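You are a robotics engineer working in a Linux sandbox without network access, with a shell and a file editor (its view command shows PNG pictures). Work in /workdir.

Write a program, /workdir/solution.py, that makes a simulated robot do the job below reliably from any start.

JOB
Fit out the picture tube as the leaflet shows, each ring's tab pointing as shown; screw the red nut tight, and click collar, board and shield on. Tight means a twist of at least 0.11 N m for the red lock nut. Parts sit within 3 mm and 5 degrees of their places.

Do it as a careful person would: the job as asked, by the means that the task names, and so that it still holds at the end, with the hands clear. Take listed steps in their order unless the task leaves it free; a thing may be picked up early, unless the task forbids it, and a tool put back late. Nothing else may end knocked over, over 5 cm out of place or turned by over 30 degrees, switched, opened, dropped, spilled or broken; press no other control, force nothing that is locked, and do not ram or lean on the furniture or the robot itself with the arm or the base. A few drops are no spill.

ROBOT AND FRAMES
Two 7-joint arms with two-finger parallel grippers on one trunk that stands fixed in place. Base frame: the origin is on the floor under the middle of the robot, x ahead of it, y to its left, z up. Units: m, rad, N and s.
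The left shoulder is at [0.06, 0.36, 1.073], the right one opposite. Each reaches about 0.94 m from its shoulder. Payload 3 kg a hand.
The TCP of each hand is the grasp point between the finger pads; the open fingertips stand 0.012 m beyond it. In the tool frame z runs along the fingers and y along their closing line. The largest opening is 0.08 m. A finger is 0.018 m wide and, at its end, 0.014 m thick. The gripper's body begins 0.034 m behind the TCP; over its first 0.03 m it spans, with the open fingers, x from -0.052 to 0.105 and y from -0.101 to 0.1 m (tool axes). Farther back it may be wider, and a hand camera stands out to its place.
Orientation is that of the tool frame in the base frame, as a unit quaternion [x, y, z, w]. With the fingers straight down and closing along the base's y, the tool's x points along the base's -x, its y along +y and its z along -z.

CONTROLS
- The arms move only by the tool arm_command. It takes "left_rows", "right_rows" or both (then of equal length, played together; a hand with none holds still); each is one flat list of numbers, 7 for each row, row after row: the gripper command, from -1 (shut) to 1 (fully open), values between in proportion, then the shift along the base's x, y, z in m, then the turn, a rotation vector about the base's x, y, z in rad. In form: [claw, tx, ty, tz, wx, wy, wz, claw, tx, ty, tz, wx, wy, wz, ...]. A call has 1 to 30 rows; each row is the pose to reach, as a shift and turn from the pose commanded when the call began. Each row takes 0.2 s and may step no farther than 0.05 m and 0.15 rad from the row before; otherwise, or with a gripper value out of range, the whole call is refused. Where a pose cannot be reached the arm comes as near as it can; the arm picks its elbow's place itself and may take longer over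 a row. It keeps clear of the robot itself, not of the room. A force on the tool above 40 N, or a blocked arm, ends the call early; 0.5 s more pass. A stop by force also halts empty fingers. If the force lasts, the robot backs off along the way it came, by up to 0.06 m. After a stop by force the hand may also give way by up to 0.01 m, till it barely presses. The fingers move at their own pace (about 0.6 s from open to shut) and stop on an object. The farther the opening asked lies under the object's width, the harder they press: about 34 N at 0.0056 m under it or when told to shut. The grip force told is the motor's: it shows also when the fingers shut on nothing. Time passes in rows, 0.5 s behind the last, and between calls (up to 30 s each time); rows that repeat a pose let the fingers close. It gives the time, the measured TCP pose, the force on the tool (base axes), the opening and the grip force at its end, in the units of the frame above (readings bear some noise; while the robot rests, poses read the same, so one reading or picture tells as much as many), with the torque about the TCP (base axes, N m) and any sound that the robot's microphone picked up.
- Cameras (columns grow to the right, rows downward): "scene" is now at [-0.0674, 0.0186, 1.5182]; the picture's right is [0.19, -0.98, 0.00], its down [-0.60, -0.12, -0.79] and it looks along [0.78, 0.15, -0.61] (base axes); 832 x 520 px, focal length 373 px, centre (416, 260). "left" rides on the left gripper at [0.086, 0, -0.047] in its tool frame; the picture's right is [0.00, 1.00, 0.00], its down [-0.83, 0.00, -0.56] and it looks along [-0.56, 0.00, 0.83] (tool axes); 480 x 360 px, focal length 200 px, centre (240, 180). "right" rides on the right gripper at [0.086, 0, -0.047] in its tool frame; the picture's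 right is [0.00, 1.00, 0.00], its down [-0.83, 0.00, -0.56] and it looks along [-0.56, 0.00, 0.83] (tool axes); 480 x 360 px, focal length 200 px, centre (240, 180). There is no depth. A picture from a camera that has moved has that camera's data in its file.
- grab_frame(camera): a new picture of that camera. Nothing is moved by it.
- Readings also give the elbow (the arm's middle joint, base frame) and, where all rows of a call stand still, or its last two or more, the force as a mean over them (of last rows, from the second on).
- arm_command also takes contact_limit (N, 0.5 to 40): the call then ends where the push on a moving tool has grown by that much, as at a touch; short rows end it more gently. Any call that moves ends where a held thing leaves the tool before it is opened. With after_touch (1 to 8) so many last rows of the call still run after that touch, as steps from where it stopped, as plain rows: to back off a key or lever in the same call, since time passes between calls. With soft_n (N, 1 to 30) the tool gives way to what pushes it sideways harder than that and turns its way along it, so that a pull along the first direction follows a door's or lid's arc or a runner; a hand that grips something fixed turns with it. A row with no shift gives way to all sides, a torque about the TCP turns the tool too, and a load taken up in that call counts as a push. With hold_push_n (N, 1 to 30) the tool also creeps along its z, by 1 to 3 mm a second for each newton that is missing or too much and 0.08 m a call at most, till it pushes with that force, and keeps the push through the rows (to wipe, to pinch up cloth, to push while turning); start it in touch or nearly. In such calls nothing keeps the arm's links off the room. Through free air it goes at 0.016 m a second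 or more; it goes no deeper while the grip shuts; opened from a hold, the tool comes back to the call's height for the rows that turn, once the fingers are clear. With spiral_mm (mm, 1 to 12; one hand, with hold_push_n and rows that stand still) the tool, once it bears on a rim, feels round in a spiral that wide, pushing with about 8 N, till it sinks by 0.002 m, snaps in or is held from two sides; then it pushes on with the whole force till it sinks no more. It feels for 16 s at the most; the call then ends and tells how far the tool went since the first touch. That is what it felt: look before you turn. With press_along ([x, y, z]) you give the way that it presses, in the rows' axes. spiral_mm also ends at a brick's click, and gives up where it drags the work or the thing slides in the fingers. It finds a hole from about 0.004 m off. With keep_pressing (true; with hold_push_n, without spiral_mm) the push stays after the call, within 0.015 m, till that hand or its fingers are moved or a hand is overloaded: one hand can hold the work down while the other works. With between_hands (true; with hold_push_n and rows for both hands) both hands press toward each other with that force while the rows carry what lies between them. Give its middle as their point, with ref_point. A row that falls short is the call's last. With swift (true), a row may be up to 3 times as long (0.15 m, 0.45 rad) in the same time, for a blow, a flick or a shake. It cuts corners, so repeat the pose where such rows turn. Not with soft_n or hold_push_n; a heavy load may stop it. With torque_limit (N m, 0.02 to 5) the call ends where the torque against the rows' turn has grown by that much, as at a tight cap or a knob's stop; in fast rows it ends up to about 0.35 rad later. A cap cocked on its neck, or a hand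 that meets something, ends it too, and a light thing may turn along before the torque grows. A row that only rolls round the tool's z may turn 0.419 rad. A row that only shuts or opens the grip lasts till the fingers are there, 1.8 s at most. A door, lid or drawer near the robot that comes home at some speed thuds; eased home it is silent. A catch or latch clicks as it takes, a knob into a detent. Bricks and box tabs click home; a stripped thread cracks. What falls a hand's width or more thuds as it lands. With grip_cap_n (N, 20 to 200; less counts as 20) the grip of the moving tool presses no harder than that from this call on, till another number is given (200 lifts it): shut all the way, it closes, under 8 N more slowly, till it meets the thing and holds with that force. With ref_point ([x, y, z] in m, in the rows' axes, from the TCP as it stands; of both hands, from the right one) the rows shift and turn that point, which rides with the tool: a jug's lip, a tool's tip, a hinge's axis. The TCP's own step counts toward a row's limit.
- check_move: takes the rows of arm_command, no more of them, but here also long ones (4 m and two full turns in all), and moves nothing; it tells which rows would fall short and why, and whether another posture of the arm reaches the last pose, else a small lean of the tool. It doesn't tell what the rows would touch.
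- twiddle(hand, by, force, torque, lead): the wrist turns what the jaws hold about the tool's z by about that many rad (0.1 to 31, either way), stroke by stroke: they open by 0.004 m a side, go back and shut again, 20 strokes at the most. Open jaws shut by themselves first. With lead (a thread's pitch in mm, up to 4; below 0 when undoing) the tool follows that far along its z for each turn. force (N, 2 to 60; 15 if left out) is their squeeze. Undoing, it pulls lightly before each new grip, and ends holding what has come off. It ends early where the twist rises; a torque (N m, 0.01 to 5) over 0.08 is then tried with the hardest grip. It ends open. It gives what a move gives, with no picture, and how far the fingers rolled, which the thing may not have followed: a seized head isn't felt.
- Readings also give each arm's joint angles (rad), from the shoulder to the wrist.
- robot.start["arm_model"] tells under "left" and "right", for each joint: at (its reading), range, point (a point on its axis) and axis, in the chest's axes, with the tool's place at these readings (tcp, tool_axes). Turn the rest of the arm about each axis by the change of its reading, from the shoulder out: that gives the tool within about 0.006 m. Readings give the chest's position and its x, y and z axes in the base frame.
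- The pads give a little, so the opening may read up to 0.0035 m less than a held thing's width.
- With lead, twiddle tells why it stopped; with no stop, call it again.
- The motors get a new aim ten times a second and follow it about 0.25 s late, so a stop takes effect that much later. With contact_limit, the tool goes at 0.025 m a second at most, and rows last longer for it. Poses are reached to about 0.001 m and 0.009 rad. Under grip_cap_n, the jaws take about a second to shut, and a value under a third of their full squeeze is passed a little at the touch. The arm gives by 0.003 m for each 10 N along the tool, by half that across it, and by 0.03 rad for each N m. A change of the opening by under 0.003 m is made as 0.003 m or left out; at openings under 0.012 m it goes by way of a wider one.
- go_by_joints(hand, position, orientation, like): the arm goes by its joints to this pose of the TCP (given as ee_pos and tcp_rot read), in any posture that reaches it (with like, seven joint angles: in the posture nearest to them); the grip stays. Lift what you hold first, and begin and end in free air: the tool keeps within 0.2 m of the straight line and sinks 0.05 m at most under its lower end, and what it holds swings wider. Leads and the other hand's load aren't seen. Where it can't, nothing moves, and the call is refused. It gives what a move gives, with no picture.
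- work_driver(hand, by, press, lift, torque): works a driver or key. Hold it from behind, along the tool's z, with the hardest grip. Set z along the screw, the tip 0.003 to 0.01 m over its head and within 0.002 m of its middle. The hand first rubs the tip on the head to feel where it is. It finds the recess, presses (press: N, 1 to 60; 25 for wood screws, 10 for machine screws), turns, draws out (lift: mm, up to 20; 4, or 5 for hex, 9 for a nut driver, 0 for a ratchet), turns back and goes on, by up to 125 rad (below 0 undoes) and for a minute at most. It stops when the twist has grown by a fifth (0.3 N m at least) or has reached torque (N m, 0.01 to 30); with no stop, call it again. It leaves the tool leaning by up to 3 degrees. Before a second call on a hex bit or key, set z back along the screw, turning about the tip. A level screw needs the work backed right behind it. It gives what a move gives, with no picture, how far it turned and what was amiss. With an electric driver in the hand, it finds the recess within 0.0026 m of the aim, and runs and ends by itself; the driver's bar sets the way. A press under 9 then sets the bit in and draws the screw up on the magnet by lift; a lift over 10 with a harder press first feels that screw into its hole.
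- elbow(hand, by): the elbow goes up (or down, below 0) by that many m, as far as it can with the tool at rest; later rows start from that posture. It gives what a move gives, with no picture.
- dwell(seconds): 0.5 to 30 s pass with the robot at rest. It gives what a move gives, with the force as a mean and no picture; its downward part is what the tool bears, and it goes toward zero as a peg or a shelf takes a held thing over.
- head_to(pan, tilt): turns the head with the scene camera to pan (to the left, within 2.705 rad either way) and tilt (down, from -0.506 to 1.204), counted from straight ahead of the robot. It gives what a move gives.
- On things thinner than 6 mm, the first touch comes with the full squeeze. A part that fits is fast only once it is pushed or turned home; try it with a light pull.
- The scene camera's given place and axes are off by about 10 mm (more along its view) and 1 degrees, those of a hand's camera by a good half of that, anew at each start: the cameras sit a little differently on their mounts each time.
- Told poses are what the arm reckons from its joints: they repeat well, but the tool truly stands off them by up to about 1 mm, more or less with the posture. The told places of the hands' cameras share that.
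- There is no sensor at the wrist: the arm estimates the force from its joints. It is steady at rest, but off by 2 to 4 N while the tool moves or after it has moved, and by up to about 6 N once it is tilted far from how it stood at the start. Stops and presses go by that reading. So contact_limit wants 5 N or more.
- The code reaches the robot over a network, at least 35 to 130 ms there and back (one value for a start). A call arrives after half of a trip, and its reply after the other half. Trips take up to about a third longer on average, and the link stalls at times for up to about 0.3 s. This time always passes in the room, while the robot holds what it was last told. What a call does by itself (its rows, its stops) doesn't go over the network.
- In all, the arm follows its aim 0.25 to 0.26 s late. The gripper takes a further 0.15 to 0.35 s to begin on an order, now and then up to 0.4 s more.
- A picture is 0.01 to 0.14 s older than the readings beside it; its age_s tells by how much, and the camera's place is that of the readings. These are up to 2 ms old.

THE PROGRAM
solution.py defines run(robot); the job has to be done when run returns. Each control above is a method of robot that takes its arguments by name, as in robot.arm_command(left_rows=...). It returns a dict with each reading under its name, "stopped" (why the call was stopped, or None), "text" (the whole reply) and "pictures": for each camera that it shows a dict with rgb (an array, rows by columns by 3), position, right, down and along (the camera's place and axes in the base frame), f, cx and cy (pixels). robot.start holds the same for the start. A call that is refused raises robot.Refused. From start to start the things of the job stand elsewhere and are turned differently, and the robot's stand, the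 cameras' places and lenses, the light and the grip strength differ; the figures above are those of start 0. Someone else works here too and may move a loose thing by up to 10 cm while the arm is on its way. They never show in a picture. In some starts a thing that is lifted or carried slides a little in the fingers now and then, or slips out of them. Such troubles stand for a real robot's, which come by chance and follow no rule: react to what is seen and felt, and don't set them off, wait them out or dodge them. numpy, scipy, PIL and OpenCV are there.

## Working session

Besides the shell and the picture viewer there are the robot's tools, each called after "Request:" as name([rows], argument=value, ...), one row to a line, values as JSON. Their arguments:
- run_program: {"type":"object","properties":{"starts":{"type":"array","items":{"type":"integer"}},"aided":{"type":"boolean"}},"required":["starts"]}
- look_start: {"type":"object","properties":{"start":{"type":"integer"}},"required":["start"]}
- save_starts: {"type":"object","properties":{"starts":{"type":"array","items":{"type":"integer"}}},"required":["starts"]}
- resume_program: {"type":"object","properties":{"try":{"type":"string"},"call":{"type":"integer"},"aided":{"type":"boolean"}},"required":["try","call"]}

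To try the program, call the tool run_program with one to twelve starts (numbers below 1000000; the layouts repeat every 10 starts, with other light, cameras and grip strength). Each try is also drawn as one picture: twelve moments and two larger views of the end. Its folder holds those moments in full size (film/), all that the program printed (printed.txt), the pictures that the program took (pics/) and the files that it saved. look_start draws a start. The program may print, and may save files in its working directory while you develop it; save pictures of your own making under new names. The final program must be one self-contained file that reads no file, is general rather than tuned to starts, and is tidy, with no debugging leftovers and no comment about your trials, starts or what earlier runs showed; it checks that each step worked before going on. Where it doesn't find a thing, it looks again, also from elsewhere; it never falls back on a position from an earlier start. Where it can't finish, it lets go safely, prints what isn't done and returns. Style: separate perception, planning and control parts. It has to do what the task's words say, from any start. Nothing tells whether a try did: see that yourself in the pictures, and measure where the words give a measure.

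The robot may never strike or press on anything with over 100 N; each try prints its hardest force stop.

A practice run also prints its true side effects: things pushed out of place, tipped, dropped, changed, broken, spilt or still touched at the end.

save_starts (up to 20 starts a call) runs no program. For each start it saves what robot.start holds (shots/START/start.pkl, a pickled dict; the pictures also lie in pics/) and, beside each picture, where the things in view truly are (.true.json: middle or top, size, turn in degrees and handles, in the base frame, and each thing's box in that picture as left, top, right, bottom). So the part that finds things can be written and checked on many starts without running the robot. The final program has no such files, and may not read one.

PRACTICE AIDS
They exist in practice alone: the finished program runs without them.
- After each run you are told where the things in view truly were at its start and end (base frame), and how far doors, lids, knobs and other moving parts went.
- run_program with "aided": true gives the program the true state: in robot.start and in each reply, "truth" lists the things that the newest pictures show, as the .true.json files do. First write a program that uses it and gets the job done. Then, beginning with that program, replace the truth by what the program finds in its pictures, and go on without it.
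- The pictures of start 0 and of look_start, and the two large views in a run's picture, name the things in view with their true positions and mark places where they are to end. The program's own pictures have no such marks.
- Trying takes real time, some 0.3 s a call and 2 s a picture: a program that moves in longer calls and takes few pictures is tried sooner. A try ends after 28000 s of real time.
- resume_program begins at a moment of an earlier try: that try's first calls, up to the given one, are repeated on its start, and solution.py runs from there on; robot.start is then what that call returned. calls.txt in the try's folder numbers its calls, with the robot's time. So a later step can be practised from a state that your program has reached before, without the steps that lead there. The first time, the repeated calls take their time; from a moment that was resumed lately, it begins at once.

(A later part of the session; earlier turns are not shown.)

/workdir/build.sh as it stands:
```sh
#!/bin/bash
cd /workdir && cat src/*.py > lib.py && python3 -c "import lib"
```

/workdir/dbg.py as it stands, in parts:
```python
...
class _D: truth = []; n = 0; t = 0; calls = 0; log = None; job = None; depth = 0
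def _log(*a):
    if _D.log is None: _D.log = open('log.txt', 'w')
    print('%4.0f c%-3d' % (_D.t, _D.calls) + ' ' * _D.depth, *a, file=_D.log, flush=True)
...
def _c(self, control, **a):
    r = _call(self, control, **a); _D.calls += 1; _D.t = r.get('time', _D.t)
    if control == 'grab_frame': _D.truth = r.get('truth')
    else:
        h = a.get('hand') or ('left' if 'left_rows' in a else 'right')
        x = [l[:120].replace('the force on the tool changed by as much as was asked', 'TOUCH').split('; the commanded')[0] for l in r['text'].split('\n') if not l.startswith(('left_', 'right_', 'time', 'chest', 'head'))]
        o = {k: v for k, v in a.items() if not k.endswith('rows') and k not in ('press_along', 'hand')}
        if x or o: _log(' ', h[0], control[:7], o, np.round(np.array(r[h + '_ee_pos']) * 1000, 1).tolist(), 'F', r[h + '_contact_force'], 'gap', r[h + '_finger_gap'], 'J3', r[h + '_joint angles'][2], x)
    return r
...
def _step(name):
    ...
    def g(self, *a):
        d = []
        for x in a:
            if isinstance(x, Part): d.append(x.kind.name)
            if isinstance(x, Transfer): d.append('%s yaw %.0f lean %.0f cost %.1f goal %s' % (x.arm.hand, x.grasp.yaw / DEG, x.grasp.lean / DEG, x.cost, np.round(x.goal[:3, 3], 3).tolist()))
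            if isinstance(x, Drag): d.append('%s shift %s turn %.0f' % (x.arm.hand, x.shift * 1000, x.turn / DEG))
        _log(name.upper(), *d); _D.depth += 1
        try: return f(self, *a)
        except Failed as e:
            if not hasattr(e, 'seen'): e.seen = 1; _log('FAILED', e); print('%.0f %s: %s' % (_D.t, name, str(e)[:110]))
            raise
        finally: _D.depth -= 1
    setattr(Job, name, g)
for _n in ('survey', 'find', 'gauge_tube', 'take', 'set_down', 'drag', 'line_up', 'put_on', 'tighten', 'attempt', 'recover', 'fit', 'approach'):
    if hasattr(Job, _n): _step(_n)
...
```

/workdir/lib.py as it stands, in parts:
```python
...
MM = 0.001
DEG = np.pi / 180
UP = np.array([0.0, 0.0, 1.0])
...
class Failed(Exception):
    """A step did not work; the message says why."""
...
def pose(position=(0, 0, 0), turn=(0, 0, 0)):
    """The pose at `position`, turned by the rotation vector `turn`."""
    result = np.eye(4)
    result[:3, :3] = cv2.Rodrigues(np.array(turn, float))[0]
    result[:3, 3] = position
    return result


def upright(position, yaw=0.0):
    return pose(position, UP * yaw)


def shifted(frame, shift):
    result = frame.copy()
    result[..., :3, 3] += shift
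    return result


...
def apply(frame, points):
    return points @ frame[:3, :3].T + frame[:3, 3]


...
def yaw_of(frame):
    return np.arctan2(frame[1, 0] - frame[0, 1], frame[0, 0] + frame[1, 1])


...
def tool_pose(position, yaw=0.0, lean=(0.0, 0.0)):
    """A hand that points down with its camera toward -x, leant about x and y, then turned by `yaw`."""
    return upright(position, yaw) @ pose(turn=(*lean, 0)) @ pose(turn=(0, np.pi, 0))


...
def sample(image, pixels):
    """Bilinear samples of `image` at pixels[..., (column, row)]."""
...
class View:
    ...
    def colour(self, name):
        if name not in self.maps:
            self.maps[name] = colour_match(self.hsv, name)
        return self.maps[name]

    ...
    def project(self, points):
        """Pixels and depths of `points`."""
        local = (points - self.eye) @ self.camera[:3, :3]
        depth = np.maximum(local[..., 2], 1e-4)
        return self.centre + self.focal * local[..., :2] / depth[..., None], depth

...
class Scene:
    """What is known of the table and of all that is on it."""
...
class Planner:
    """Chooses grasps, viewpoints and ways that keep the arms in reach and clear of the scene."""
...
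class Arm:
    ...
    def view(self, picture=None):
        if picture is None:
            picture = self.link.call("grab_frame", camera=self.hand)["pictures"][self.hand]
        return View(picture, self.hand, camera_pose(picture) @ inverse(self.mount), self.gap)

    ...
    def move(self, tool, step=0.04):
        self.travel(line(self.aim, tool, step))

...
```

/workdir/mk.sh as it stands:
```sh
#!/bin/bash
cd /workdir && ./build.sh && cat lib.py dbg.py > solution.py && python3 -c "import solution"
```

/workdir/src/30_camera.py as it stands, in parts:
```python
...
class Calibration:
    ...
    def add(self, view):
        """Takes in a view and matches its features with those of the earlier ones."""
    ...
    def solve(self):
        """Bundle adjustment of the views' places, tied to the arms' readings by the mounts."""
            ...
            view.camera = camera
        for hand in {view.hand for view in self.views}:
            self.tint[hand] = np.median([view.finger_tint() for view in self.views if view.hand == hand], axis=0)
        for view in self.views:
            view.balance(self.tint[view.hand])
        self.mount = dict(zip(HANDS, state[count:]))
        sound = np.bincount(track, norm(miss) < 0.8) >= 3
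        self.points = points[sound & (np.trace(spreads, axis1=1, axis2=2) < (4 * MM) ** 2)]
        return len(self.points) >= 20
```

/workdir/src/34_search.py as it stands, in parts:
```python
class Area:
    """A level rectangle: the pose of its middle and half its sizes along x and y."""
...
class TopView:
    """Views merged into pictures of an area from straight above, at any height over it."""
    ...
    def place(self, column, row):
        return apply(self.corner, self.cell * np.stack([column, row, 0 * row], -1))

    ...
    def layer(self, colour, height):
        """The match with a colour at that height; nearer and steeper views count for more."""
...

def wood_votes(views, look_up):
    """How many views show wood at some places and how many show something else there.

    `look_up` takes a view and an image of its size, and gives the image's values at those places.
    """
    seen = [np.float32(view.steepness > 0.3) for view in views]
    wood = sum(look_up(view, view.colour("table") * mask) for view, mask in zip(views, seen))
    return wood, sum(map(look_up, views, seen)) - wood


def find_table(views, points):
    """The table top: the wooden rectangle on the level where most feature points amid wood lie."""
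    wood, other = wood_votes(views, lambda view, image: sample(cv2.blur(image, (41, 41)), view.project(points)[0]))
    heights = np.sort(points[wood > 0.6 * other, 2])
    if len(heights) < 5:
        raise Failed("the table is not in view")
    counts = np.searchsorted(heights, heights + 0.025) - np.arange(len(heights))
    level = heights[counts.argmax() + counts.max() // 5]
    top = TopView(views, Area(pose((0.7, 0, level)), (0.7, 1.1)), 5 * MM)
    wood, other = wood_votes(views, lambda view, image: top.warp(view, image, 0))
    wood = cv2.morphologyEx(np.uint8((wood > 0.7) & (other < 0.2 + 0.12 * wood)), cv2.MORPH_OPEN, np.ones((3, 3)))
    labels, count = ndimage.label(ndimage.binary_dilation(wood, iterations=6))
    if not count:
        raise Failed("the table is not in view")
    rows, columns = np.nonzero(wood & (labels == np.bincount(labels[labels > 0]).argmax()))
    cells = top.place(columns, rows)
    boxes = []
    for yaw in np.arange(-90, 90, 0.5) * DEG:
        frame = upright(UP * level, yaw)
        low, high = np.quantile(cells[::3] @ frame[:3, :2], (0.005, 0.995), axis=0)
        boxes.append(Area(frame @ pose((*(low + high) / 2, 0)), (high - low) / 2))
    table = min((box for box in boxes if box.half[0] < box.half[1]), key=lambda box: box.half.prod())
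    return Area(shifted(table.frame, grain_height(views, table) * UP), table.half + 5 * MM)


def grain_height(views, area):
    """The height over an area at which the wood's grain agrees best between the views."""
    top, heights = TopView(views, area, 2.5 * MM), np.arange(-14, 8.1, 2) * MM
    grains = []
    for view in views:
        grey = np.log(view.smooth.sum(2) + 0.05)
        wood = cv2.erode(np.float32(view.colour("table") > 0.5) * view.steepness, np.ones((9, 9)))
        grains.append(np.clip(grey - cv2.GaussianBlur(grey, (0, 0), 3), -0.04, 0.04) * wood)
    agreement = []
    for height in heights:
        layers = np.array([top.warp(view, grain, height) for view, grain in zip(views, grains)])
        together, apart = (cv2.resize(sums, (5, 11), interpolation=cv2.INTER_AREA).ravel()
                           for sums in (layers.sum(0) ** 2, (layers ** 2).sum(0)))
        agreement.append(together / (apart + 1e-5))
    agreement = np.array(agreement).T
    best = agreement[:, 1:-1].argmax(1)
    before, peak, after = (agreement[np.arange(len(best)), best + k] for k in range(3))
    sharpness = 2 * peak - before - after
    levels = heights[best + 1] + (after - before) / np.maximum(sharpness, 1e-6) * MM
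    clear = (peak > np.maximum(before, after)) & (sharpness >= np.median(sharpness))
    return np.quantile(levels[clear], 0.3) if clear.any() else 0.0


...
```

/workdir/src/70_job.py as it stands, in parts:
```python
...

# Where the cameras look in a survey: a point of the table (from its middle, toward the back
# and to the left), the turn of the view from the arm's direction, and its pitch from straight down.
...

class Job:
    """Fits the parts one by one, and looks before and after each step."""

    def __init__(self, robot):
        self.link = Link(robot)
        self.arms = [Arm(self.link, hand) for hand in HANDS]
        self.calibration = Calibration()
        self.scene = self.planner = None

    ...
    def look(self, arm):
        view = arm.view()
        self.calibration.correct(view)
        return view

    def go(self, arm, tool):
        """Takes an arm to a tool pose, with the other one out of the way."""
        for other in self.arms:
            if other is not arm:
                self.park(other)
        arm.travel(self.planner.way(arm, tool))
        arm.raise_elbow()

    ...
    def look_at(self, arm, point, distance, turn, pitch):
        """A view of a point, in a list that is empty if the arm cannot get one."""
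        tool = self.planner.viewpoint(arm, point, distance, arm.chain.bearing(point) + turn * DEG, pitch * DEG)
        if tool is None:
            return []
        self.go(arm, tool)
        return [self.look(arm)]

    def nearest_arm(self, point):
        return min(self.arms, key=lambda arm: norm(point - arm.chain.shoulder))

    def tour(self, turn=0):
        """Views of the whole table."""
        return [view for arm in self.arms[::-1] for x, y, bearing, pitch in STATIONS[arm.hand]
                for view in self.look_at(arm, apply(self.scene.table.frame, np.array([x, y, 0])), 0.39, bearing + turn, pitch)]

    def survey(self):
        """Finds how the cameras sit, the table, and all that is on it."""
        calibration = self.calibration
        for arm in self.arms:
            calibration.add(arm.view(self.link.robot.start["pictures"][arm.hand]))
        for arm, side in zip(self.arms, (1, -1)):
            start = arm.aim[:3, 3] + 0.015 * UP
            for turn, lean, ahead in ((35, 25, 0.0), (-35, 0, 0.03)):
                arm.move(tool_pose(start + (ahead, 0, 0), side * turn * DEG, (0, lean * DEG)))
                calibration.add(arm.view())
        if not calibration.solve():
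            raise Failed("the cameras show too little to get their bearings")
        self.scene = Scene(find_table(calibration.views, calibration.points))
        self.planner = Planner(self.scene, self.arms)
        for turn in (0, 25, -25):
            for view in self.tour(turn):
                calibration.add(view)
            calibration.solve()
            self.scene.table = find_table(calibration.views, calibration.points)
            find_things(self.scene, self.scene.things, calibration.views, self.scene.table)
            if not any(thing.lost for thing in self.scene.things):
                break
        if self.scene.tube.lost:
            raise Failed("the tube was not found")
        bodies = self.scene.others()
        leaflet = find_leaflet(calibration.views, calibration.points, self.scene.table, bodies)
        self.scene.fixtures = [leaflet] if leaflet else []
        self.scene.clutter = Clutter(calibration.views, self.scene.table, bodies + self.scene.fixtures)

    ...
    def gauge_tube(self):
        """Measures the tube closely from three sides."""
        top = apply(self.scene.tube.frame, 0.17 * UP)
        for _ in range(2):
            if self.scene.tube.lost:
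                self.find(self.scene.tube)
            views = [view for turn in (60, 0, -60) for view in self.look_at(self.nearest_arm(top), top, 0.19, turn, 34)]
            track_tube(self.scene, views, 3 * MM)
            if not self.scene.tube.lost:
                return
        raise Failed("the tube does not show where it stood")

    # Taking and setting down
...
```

```bash
cd /workdir; python3 - <<'E'
p='src/34_search.py'; s=open(p).read()
s=s.replace('''"""The table top: the wooden rectangle on the level where most feature points amid wood lie."""''','''"""The table top: the wooden rectangle on the level where most feature points amid wood lie, or None."""''')
s=s.replace('''points[wood > 0.6 * other, 2])
    if len(heights) < 5:
        raise Failed("the table is not in view")''','''points[wood > 0.25 * other, 2])
    if len(heights) < 10:
        return None''')
s=s.replace('''    if not count:
        raise Failed("the table is not in view")''','''    if not count:
        return None''')
open(p,'w').write(s)
p='src/30_camera.py'; s=open(p).read()
s=s.replace("        return len(self.points) >= 20","        return len(self.points) >= 10")
open(p,'w').write(s)
p='src/70_job.py'; s=open(p).read()
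old=s[s.index('    def survey(self):'):s.index('        for turn in (0, 25, -25):')]
new='''    def get_bearings(self):
        """Turns the hands where they are till the cameras have shown the table; returns it."""
        calibration, starts = self.calibration, [arm.aim[:3, 3] + 0.015 * UP for arm in self.arms]
        for arm in self.arms:
            calibration.add(arm.view(self.link.robot.start["pictures"][arm.hand]))
        for glances in FIRST_GLANCES:
            for arm, start, side in zip(self.arms, starts, (1, -1)):
                for turn, lean, ahead in glances:
                    arm.move(tool_pose(start + (ahead, 0, 0), side * turn * DEG, (0, lean * DEG)))
                    calibration.add(arm.view())
            table = calibration.solve() and find_table(calibration.views, calibration.points)
            if table:
                return table
        raise Failed("the table does not show in the pictures")

    def survey(self):
        """Finds how the cameras sit, the table, and all that is on it."""
        calibration = self.calibration
        self.scene = Scene(self.get_bearings())
        self.planner = Planner(self.scene, self.arms)
'''
s=s.replace(old,new)
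s=s.replace("            self.scene.table = find_table(calibration.views, calibration.points)\n","            self.scene.table = find_table(calibration.views, calibration.points) or self.scene.table\n")
s=s.replace('''# Where the cameras look in a survey''','''# Rounds of first views: the hand's turn outward, its lean, and how far ahead it goes.
FIRST_GLANCES = (((35, 25, 0.0), (-35, 0, 0.03)), ((0, 15, 0.06), (40, 0, 0.04)), ((-25, 25, 0.0), (15, 30, 0.04)))
# Where the cameras look in a survey''')
s=s.replace('''            if not self.scene.tube.lost:
                return
        raise Failed("the tube does not show where it stood")''','''            if not self.scene.tube.lost:
                self.scene.table.frame[2, 3] = self.scene.tube.frame[2, 3]
                return
        raise Failed("the tube does not show where it stood")''')
open(p,'w').write(s)
E
sed -i 's/t=find_table(vs,pts); print(s,k,t.frame\[:3,3\],t.half,.*/t=find_table(vs,pts); print(s,k,t and (t.frame[:3,3],t.half,round(yaw_of(t.frame)\/DEG,1)))/' t_tab.py; ./build.sh; OMP_NUM_THREADS=1 python3 t_tab.py
```

```text
10 6 None
10 14 (array([0.795, 0.245, 0.861]), array([0.24, 0.55]), np.float64(0.0))
11 6 (array([0.78 , 0.243, 0.861]), array([0.24 , 0.541]), np.float64(1.0))
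11 14 (array([0.795, 0.246, 0.859]), array([0.24 , 0.551]), np.float64(0.0))
12 6 (array([0.78 , 0.241, 0.861]), array([0.24 , 0.539]), np.float64(0.0))
12 14 (array([0.792, 0.246, 0.86 ]), array([0.24 , 0.553]), np.float64(-0.5))
13 6 (array([0.838, 0.143, 0.864]), array([0.208, 0.552]), np.float64(-7.5))
13 14 (array([0.818, 0.137, 0.861]), array([0.219, 0.547]), np.float64(-3.5))
14 6 (array([0.788, 0.247, 0.866]), array([0.237, 0.542]), np.float64(0.0))
14 14 (array([0.792, 0.25 , 0.865]), array([0.237, 0.55 ]), np.float64(0.0))
15 6 (array([0.775, 0.235, 0.862]), array([0.239, 0.535]), np.float64(-1.5))
15 14 (array([0.792, 0.247, 0.861]), array([0.237, 0.552]), np.float64(0.0))
16 6 (array([0.734, 0.242, 0.856]), array([0.234, 0.544]), np.float64(-1.0))
16 14 (array([0.741, 0.269, 0.861]), array([0.239, 0.577]), np.float64(-1.0))
17 6 (array([ 0.728, -0.315,  0.864]), array([0.238, 0.545]), np.float64(-45.5))
17 14 (array([ 0.739, -0.313,  0.861]), array([0.24, 0.55]), np.float64(-45.0))
18 6 (array([0.788, 0.249, 0.861]), array([0.236, 0.544]), np.float64(-1.0))
18 14 (array([0.792, 0.25 , 0.86 ]), array([0.237, 0.55 ]), np.float64(0.0))
19 6 (array([0.778, 0.242, 0.863]), array([0.237, 0.538]), np.float64(0.0))
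19 14 (array([0.795, 0.247, 0.861]), array([0.24 , 0.552]), np.float64(0.0))
1 6 (array([0.772, 0.245, 0.861]), array([0.253, 0.54 ]), np.float64(0.0))
1 14 (array([0.795, 0.247, 0.861]), array([0.24 , 0.552]), np.float64(0.0))
5 6 (array([0.776, 0.241, 0.863]), array([0.244, 0.546]), np.float64(-1.5))
5 14 (array([0.792, 0.245, 0.861]), array([0.237, 0.55 ]), np.float64(0.0))
7 6 (array([ 0.663, -0.229,  0.861]), array([0.285, 0.547]), np.float64(-58.5))
9 6 (array([0.789, 0.245, 0.858]), array([0.245, 0.546]), np.float64(1.5))
9 14 (array([0.789, 0.247, 0.861]), array([0.239, 0.551]), np.float64(-1.0))
```

```bash
cd /workdir; python3 - <<'E'
p='src/34_search.py'; s=open(p).read()
old=s[s.index('def wood_votes'):s.index('def grain_height')]
new='''def amid_wood(views, points):
    """Which points have wood round them in the views that show them."""
    wood, seen = 0, 0
    for view in views:
        pixels, mask = view.project(points)[0], np.float32(view.steepness > 0.3)
        wood = wood + sample(cv2.blur(view.colour("table") * mask, (41, 41)), pixels)
        seen = seen + sample(cv2.blur(mask, (41, 41)), pixels)
    return wood > 0.2 * seen


def find_table(views, points):
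    """The table top: the wooden rectangle on the level where most feature points lie, or None."""
    heights = np.sort(points[amid_wood(views, points), 2])
    if len(heights) < 8:
        return None
    counts = np.searchsorted(heights, heights + 0.025) - np.arange(len(heights))
    level = heights[counts.argmax() + counts.max() // 5]
    top = TopView(views, Area(pose((0.7, 0, level)), (0.7, 1.1)), 5 * MM)
    wood = ndimage.binary_opening(top.layer("table", 0) > 0.6, np.ones((3, 3)))
    labels, count = ndimage.label(ndimage.binary_dilation(wood, iterations=6))
    if not count:
        return None
    wood &= labels == np.bincount(labels[labels > 0]).argmax()
    cells, rim = (top.place(*np.nonzero(mask)[::-1]) for mask in (wood, wood & ~ndimage.binary_erosion(wood)))

    def straightness(frame):
        offsets = (rim @ frame[:3, :2] + 3) / top.cell
        return sum((ndimage.gaussian_filter1d(np.bincount(np.int32(row * 4)) * 1.0, 4) ** 2).sum() for row in offsets.T)
    yaw = yaw_of(max((upright(UP * level, yaw) for yaw in np.arange(0, 90, 0.5) * DEG), key=straightness))
    boxes = []
    for frame in (upright(UP * level, yaw), upright(UP * level, yaw - np.pi / 2)):
        low, high = np.quantile(cells @ frame[:3, :2], (0.005, 0.995), axis=0)
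        boxes.append(Area(frame @ pose((*(low + high) / 2, 0)), (high - low) / 2))
    table = min(boxes, key=lambda box: box.half[0])
    return Area(shifted(table.frame, grain_height(views, table) * UP), table.half + 5 * MM)


'''
s=s.replace(old,new); open(p,'w').write(s)
E
./build.sh; OMP_NUM_THREADS=1 python3 t_tab.py 2>&1 | head -40
```

```text
10 6 (array([0.783, 0.237, 0.864]), array([0.235, 0.544]), np.float64(-0.5))
10 14 (array([0.795, 0.25 , 0.861]), array([0.24 , 0.555]), np.float64(0.0))
11 6 (array([0.768, 0.24 , 0.86 ]), array([0.258, 0.545]), np.float64(0.0))
11 14 (array([0.793, 0.249, 0.86 ]), array([0.242, 0.556]), np.float64(-0.5))
12 6 (array([0.782, 0.237, 0.86 ]), array([0.242, 0.542]), np.float64(0.0))
12 14 (array([0.792, 0.247, 0.86 ]), array([0.24 , 0.554]), np.float64(-0.5))
13 6 (array([0.83 , 0.138, 0.863]), array([0.24 , 0.543]), np.float64(0.0))
13 14 (array([0.838, 0.146, 0.859]), array([0.236, 0.553]), np.float64(-0.5))
14 6 (array([0.788, 0.242, 0.866]), array([0.237, 0.547]), np.float64(0.0))
14 14 (array([0.792, 0.246, 0.864]), array([0.24 , 0.553]), np.float64(-0.5))
15 6 (array([0.78 , 0.232, 0.868]), array([0.245, 0.537]), np.float64(0.0))
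15 14 (array([0.792, 0.247, 0.861]), array([0.242, 0.552]), np.float64(0.0))
16 6 (array([0.74 , 0.237, 0.859]), array([0.24 , 0.547]), np.float64(0.0))
16 14 (array([0.745, 0.25 , 0.86 ]), array([0.24 , 0.555]), np.float64(0.0))
17 6 (array([ 0.731, -0.312,  0.864]), array([0.245, 0.546]), np.float64(-44.0))
17 14 (array([ 0.739, -0.313,  0.861]), array([0.247, 0.556]), np.float64(-44.5))
18 6 (array([0.792, 0.242, 0.862]), array([0.237, 0.547]), np.float64(0.0))
18 14 (array([0.795, 0.247, 0.86 ]), array([0.24 , 0.557]), np.float64(0.0))
19 6 (array([0.75 , 0.24 , 0.862]), array([0.265, 0.54 ]), np.float64(0.0))
19 14 (array([0.792, 0.252, 0.86 ]), array([0.242, 0.557]), np.float64(0.0))
1 6 (array([0.775, 0.24 , 0.861]), array([0.255, 0.545]), np.float64(0.0))
1 14 (array([0.794, 0.249, 0.861]), array([0.242, 0.556]), np.float64(-0.5))
5 6 (array([0.772, 0.237, 0.859]), array([0.257, 0.547]), np.float64(0.0))
5 14 (array([0.792, 0.247, 0.861]), array([0.242, 0.552]), np.float64(0.0))
7 6 (array([ 0.66 , -0.252,  0.86 ]), array([0.329, 0.539]), np.float64(-43.5))
9 6 (array([0.777, 0.245, 0.863]), array([0.252, 0.55 ]), np.float64(0.0))
9 14 (array([0.795, 0.247, 0.861]), array([0.24 , 0.552]), np.float64(0.0))
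```

```bash
cd /workdir; python3 - <<'E'
p='src/70_job.py'; s=open(p).read()
old=s[s.index('# Where the cameras look in a survey'):s.index('class Job')]
new='''# Where the cameras look in a survey: a point of the table (before its back edge, left of its
# middle), the turn of the view from the arm's direction, and its pitch from straight down.
STATIONS = {"right": ((0.36, -0.46, -40, 9), (0.26, -0.40, 10, 34), (0.40, -0.30, 40, 5), (0.29, -0.18, -10, 24)),
            "left": ((0.22, -0.02, 10, 24), (0.38, 0.02, -40, 5), (0.20, 0.21, -10, 34), (0.37, 0.26, 45, 9))}


'''
s=s.replace(old,new)
old=s[s.index('        return [view for arm in self.arms[::-1]'):s.index('    def get_bearings')]
new='''        table, views = self.scene.table, []
        for arm in self.arms[::-1]:
            for before, left, bearing, pitch in STATIONS[arm.hand]:
                point = apply(table.frame, np.array([table.half[0] - before, left, 0]))
                views += self.look_at(arm, point, 0.39, bearing + turn, pitch)
        return views

'''
s=s.replace(old,new)
s=s.replace('''            return []
        self.go(arm, tool)
        return [self.look(arm)]''','''            return []
        try:
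            self.go(arm, tool)
        except Failed:
            return []
        return [self.look(arm)]''')
open(p,'w').write(s)
p='dbg.py'; s=open(p).read()
s=s.replace("if not l.startswith(('left_', 'right_', 'time', 'chest', 'head'))]","if not l.startswith(('left_', 'right_', 'time', 'chest', 'head')) and 'joints allow' not in l]")
s=s.replace("for _n in ('survey',","for _n in ('go', 'survey',").replace("        _log(name.upper(), *d); _D.depth += 1","        if name != 'go': _log(name.upper(), *d)\n        _D.depth += 1")
open(p,'w').write(s)
E
./mk.sh
```

```text
(no output)
```

Request:
run_program(starts=[1,7,5,9], aided=true)

```text
start 1: the program ran to its end; ended at 88 s after 50 calls; force stops 0; side effects: pt coil is still touched; picture: runs/018_start1/film.png
truly, at the start (base frame, m): picture tube middle [0.728, 0.195, 0.968], turned -94.0 degrees; blue degaussing coil middle [0.674, 0.44, 0.865], turned 84.0 degrees; deflection yoke middle [0.704, 0.483, 0.898], turned -58.0 degrees; purple magnet ring middle [0.672, 0.016, 0.878], turned -86.0 degrees; white spacer middle [0.747, 0.021, 0.878], turned -86.0 degrees; green magnet ring middle [0.677, -0.051, 0.878], turned -86.0 degrees; white spacer middle [0.752, -0.045, 0.878], turned -86.0 degrees; yellow magnet ring middle [0.681, -0.117, 0.878], turned -86.0 degrees; white spacer middle [0.756, -0.112, 0.878], turned -86.0 degrees; red lock nut middle [0.761, -0.179, 0.88], turned 4.0 degrees; steel neck collar middle [0.693, -0.183, 0.88], turned 4.0 degrees; brown neck board middle [0.827, 0.472, 0.871], turned 143.0 degrees; tin shield middle [0.588, -0.262, 0.867], turned -68.0 degrees; ring board middle [0.699, -0.082, 0.869], turned -86.0 degrees; leaflet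 middle [0.936, -0.075, 0.993], turned -90.0 degrees
truly, at the end (base frame, m): picture tube middle [0.728, 0.195, 0.968], turned -94.0 degrees; blue degaussing coil middle [0.728, 0.198, 1.174], turned 86.0 degrees; deflection yoke middle [0.704, 0.483, 0.898], turned -58.0 degrees; purple magnet ring middle [0.672, 0.016, 0.878], turned -86.0 degrees; white spacer middle [0.747, 0.021, 0.878], turned -86.0 degrees; green magnet ring middle [0.677, -0.051, 0.878], turned -86.0 degrees; white spacer middle [0.752, -0.045, 0.878], turned -86.0 degrees; yellow magnet ring middle [0.681, -0.117, 0.878], turned -86.0 degrees; white spacer middle [0.756, -0.112, 0.878], turned -86.0 degrees; red lock nut middle [0.761, -0.179, 0.88], turned 4.0 degrees; steel neck collar middle [0.693, -0.183, 0.88], turned 4.0 degrees; brown neck board middle [0.827, 0.472, 0.871], turned 143.0 degrees; tin shield middle [0.588, -0.262, 0.867], turned -68.0 degrees; ring board middle [0.699, -0.082, 0.869], turned -86.0 degrees; leaflet middle [0.936, -0.075, 0.993], turned -90.0 degrees
truly, parts that move: small spray bottle trigger turns from 0 (shut) to 20 (open) degrees: -0 at the start, -0 to -0 on the way, -0 at the end
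86 line_up: the coil sits badly in the fingers
88 recover: there is no room to put the coil down
Stopped: there is no room to put the coil down.
cpu 27 views 21 loose ['coil', 'yoke', 'purple ring', 'spacer', 'green ring', 'spacer', 'yellow ring', 'spacer', 'nut', 'collar', 'board', 'shield']

start 7: the program ran to its end; ended at 860 s after 471 calls; force stops 0; side effects: pt yoke on the floor; picture: runs/018_start7/film.png
truly, at the start (base frame, m): picture tube middle [0.616, -0.299, 0.968], turned -141.0 degrees; blue degaussing coil middle [0.769, -0.063, 0.865], turned 47.0 degrees; deflection yoke middle [0.827, -0.222, 0.898], turned 126.0 degrees; purple magnet ring middle [0.482, -0.426, 0.878], turned -133.0 degrees; white spacer middle [0.537, -0.478, 0.878], turned -133.0 degrees; green magnet ring middle [0.436, -0.475, 0.878], turned -133.0 degrees; white spacer middle [0.491, -0.527, 0.878], turned -133.0 degrees; yellow magnet ring middle [0.39, -0.524, 0.878], turned -133.0 degrees; white spacer middle [0.446, -0.575, 0.878], turned -133.0 degrees; red lock nut middle [0.4, -0.624, 0.88], turned -43.0 degrees; steel neck collar middle [0.35, -0.578, 0.88], turned -43.0 degrees; brown neck board middle [0.836, -0.457, 0.871], turned 2.0 degrees; tin shield middle [0.335, -0.493, 0.875], turned 73.0 degrees; ring board middle [0.428, -0.513, 0.869], turned -133.0 degrees; leaflet middle [0.609, -0.645, 0.993], turned -133.0 degrees
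truly, at the end (base frame, m): picture tube middle [0.616, -0.299, 0.968], turned -141.0 degrees; blue degaussing coil middle [0.614, -0.298, 0.887], turned 39.0 degrees; deflection yoke middle [0.457, 0.297, 0.038], turned 85.0 degrees; red lock nut middle [0.454, 0.297, 0.073], turned -132.0 degrees; steel neck collar middle [0.35, -0.578, 0.88], turned -43.0 degrees; brown neck board middle [0.729, -0.119, 0.871], turned 2.0 degrees; tin shield middle [0.335, -0.493, 0.875], turned 73.0 degrees; small spray bottle trigger middle [0.947, 0.0, 1.04], turned to -0.0 degrees (shut 0.0, open 20.0); ring board middle [0.428, -0.513, 0.869], turned -133.0 degrees; leaflet middle [0.609, -0.645, 0.993], turned -133.0 degrees; small spray bottle middle [0.969, 0.022, 0.972], turned 45.0 degrees
truly, parts that move: small spray bottle trigger turns from 0 (shut) to 20 (open) degrees: -0 at the start, -0 to -0 on the way, -0 at the end; right door of the cupboard turns from 0 (shut) to 110 (open) degrees: 0 at the start, 0 to 0 on the way, 0 at the end
547 line_up: the tube does not show where it stood
637 find: the tube was not found
652 go: the left arm did not get through (it fell short)
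652 go: the left arm did not get through (it fell short)
653 go: the left arm did not get through (it fell short)
654 go: the left arm did not get through (it fell short)
655 go: the left arm did not get through (it fell short)
656 go: the left arm did not get through (it fell short)
657 go: the left arm did not get through (it fell short)
658 go: the left arm did not get through (it fell short)
659 go: the left arm did not get through (it fell short)
668 go: the left arm did not get through (it fell short)
669 go: the left arm did not get through (it fell short)
670 go: the left arm did not get through (it fell short)
671 go: the left arm did not get through (it fell short)
672 go: the left arm did not get through (it fell short)
673 go: the left arm did not get through (it fell short)
674 go: the left arm did not get through (it fell short)
676 find: the tube was not found
759 find: the tube was not found
846 find: the tube was not found
Stopped: the tube was not found.
cpu 172 views 136 loose ['nut', 'collar', 'board', 'shield']

start 5: the program ran to its end; ended at 865 s after 435 calls; force stops 0; side effects: none; picture: runs/018_start5/film.png
truly, at the start (base frame, m): picture tube middle [0.694, 0.132, 0.968], turned -6.0 degrees; blue degaussing coil middle [0.688, 0.391, 0.865], turned 174.0 degrees; deflection yoke middle [0.67, 0.398, 0.898], turned -23.0 degrees; purple magnet ring middle [0.692, -0.038, 0.878], turned -88.0 degrees; white spacer middle [0.767, -0.036, 0.878], turned -88.0 degrees; green magnet ring middle [0.694, -0.105, 0.878], turned -88.0 degrees; white spacer middle [0.769, -0.103, 0.878], turned -88.0 degrees; yellow magnet ring middle [0.696, -0.172, 0.878], turned -88.0 degrees; white spacer middle [0.771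, -0.169, 0.878], turned -88.0 degrees; red lock nut middle [0.774, -0.236, 0.88], turned 2.0 degrees; steel neck collar middle [0.706, -0.238, 0.88], turned 2.0 degrees; brown neck board middle [0.853, 0.464, 0.871], turned 1.0 degrees; tin shield middle [0.621, -0.217, 0.874], turned 171.0 degrees; ring board middle [0.715, -0.138, 0.869], turned -88.0 degrees
truly, at the end (base frame, m): picture tube middle [0.688, 0.118, 0.968], turned -5.0 degrees; blue degaussing coil middle [0.689, 0.116, 0.887], turned 176.0 degrees; deflection yoke middle [0.672, 0.258, 0.892], turned -6.0 degrees; purple magnet ring middle [0.67, 0.265, 0.884], turned 139.0 degrees; white spacer middle [0.684, 0.282, 0.882], turned 140.0 degrees; green magnet ring middle [0.675, 0.275, 0.892], turned -6.0 degrees; white spacer middle [0.68, 0.275, 0.885], turned 94.0 degrees; yellow magnet ring middle [0.687, 0.278, 0.889], turned -41.0 degrees; white spacer middle [0.677, 0.267, 0.888], turned 98.0 degrees; red lock nut middle [0.687, 0.287, 0.88], turned -13.0 degrees; steel neck collar middle [0.706, -0.238, 0.88], turned 2.0 degrees; brown neck board middle [0.853, 0.464, 0.871], turned 1.0 degrees; tin shield middle [0.621, -0.217, 0.874], turned 171.0 degrees; small spray bottle trigger middle [0.72, 0.619, 1.04], turned to -0.0 degrees (shut 0.0, open 20.0); small spray bottle middle [0.72, 0.65, 0.972], turned 90.0 degrees; board rest middle [0.91, 0.455, 0.868], turned -90.0 degrees
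truly, parts that move: small spray bottle trigger turns from 0 (shut) to 20 (open) degrees: -0 at the start, -0 to -0 on the way, -0 at the end
488 line_up: the tube does not show where it stood
578 find: the tube was not found
669 find: the tube was not found
762 find: the tube was not found
853 find: the tube was not found
Stopped: the tube was not found.
cpu 173 views 142 loose ['nut', 'collar', 'board', 'shield']

start 9: the program ran to its end; ended at 419 s after 255 calls; force stops 0; side effects: pt lock is still touched; picture: runs/018_start9/film.png
truly, at the start (base frame, m): picture tube middle [0.723, 0.166, 0.968], turned -92.0 degrees; blue degaussing coil middle [0.669, 0.41, 0.865], turned -88.0 degrees; deflection yoke middle [0.933, 0.203, 0.898], turned 167.0 degrees; purple magnet ring middle [0.667, -0.026, 0.878], turned -90.0 degrees; white spacer middle [0.743, -0.026, 0.878], turned -90.0 degrees; green magnet ring middle [0.667, -0.093, 0.878], turned -90.0 degrees; white spacer middle [0.743, -0.093, 0.878], turned -90.0 degrees; yellow magnet ring middle [0.667, -0.16, 0.878], turned -90.0 degrees; white spacer middle [0.743, -0.16, 0.878], turned -90.0 degrees; red lock nut middle [0.743, -0.226, 0.88], turned 0.0 degrees; steel neck collar middle [0.675, -0.226, 0.88], turned 0.0 degrees; brown neck board middle [0.805, 0.503, 0.871], turned 93.0 degrees; tin shield middle [0.579, 0.053, 0.867], turned -27.0 degrees; ring board middle [0.688, -0.126, 0.869], turned -90.0 degrees; leaflet middle [0.936, -0.075, 0.993], turned -90.0 degrees; small spray bottle trigger middle [0.72, 0.619, 1.04], turned to -0.0 degrees (shut 0.0, open 20.0)
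truly, at the end (base frame, m): picture tube middle [0.723, 0.166, 0.968], turned -92.0 degrees; blue degaussing coil middle [0.722, 0.165, 0.887], turned -94.0 degrees; deflection yoke middle [0.723, 0.166, 0.999], turned -92.0 degrees; purple magnet ring middle [0.724, 0.173, 1.006], turned 178.0 degrees; white spacer middle [0.724, 0.167, 1.027], turned -92.0 degrees; green magnet ring middle [0.716, 0.167, 1.015], turned -91.0 degrees; yellow magnet ring middle [0.723, 0.159, 1.023], turned -3.0 degrees; red lock nut middle [0.723, 0.167, 1.132], turned -48.0 degrees; steel neck collar middle [0.675, -0.226, 0.88], turned 0.0 degrees; brown neck board middle [0.805, 0.503, 0.871], turned 93.0 degrees; tin shield middle [0.579, 0.053, 0.867], turned -27.0 degrees; yoke rest middle [0.91, 0.335, 0.87], turned -90.0 degrees; leaflet middle [0.936, -0.075, 0.993], turned -90.0 degrees; ring board middle [0.688, -0.126, 0.869], turned -90.0 degrees; board rest middle [0.91, 0.455, 0.868], turned -90.0 degrees
truly, parts that move: small spray bottle trigger turns from 0 (shut) to 20 (open) degrees: -0 at the start, -0 to -0 on the way, -0 at the end; right door of the cupboard turns from 0 (shut) to 110 (open) degrees: 0 at the start, 0 to 0 on the way, 0 at the end
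417 line_up: the nut sits badly in the fingers
419 recover: there is no room to put the nut down
Stopped: there is no room to put the nut down.
cpu 59 views 68 loose ['nut', 'collar', 'board', 'shield']
```

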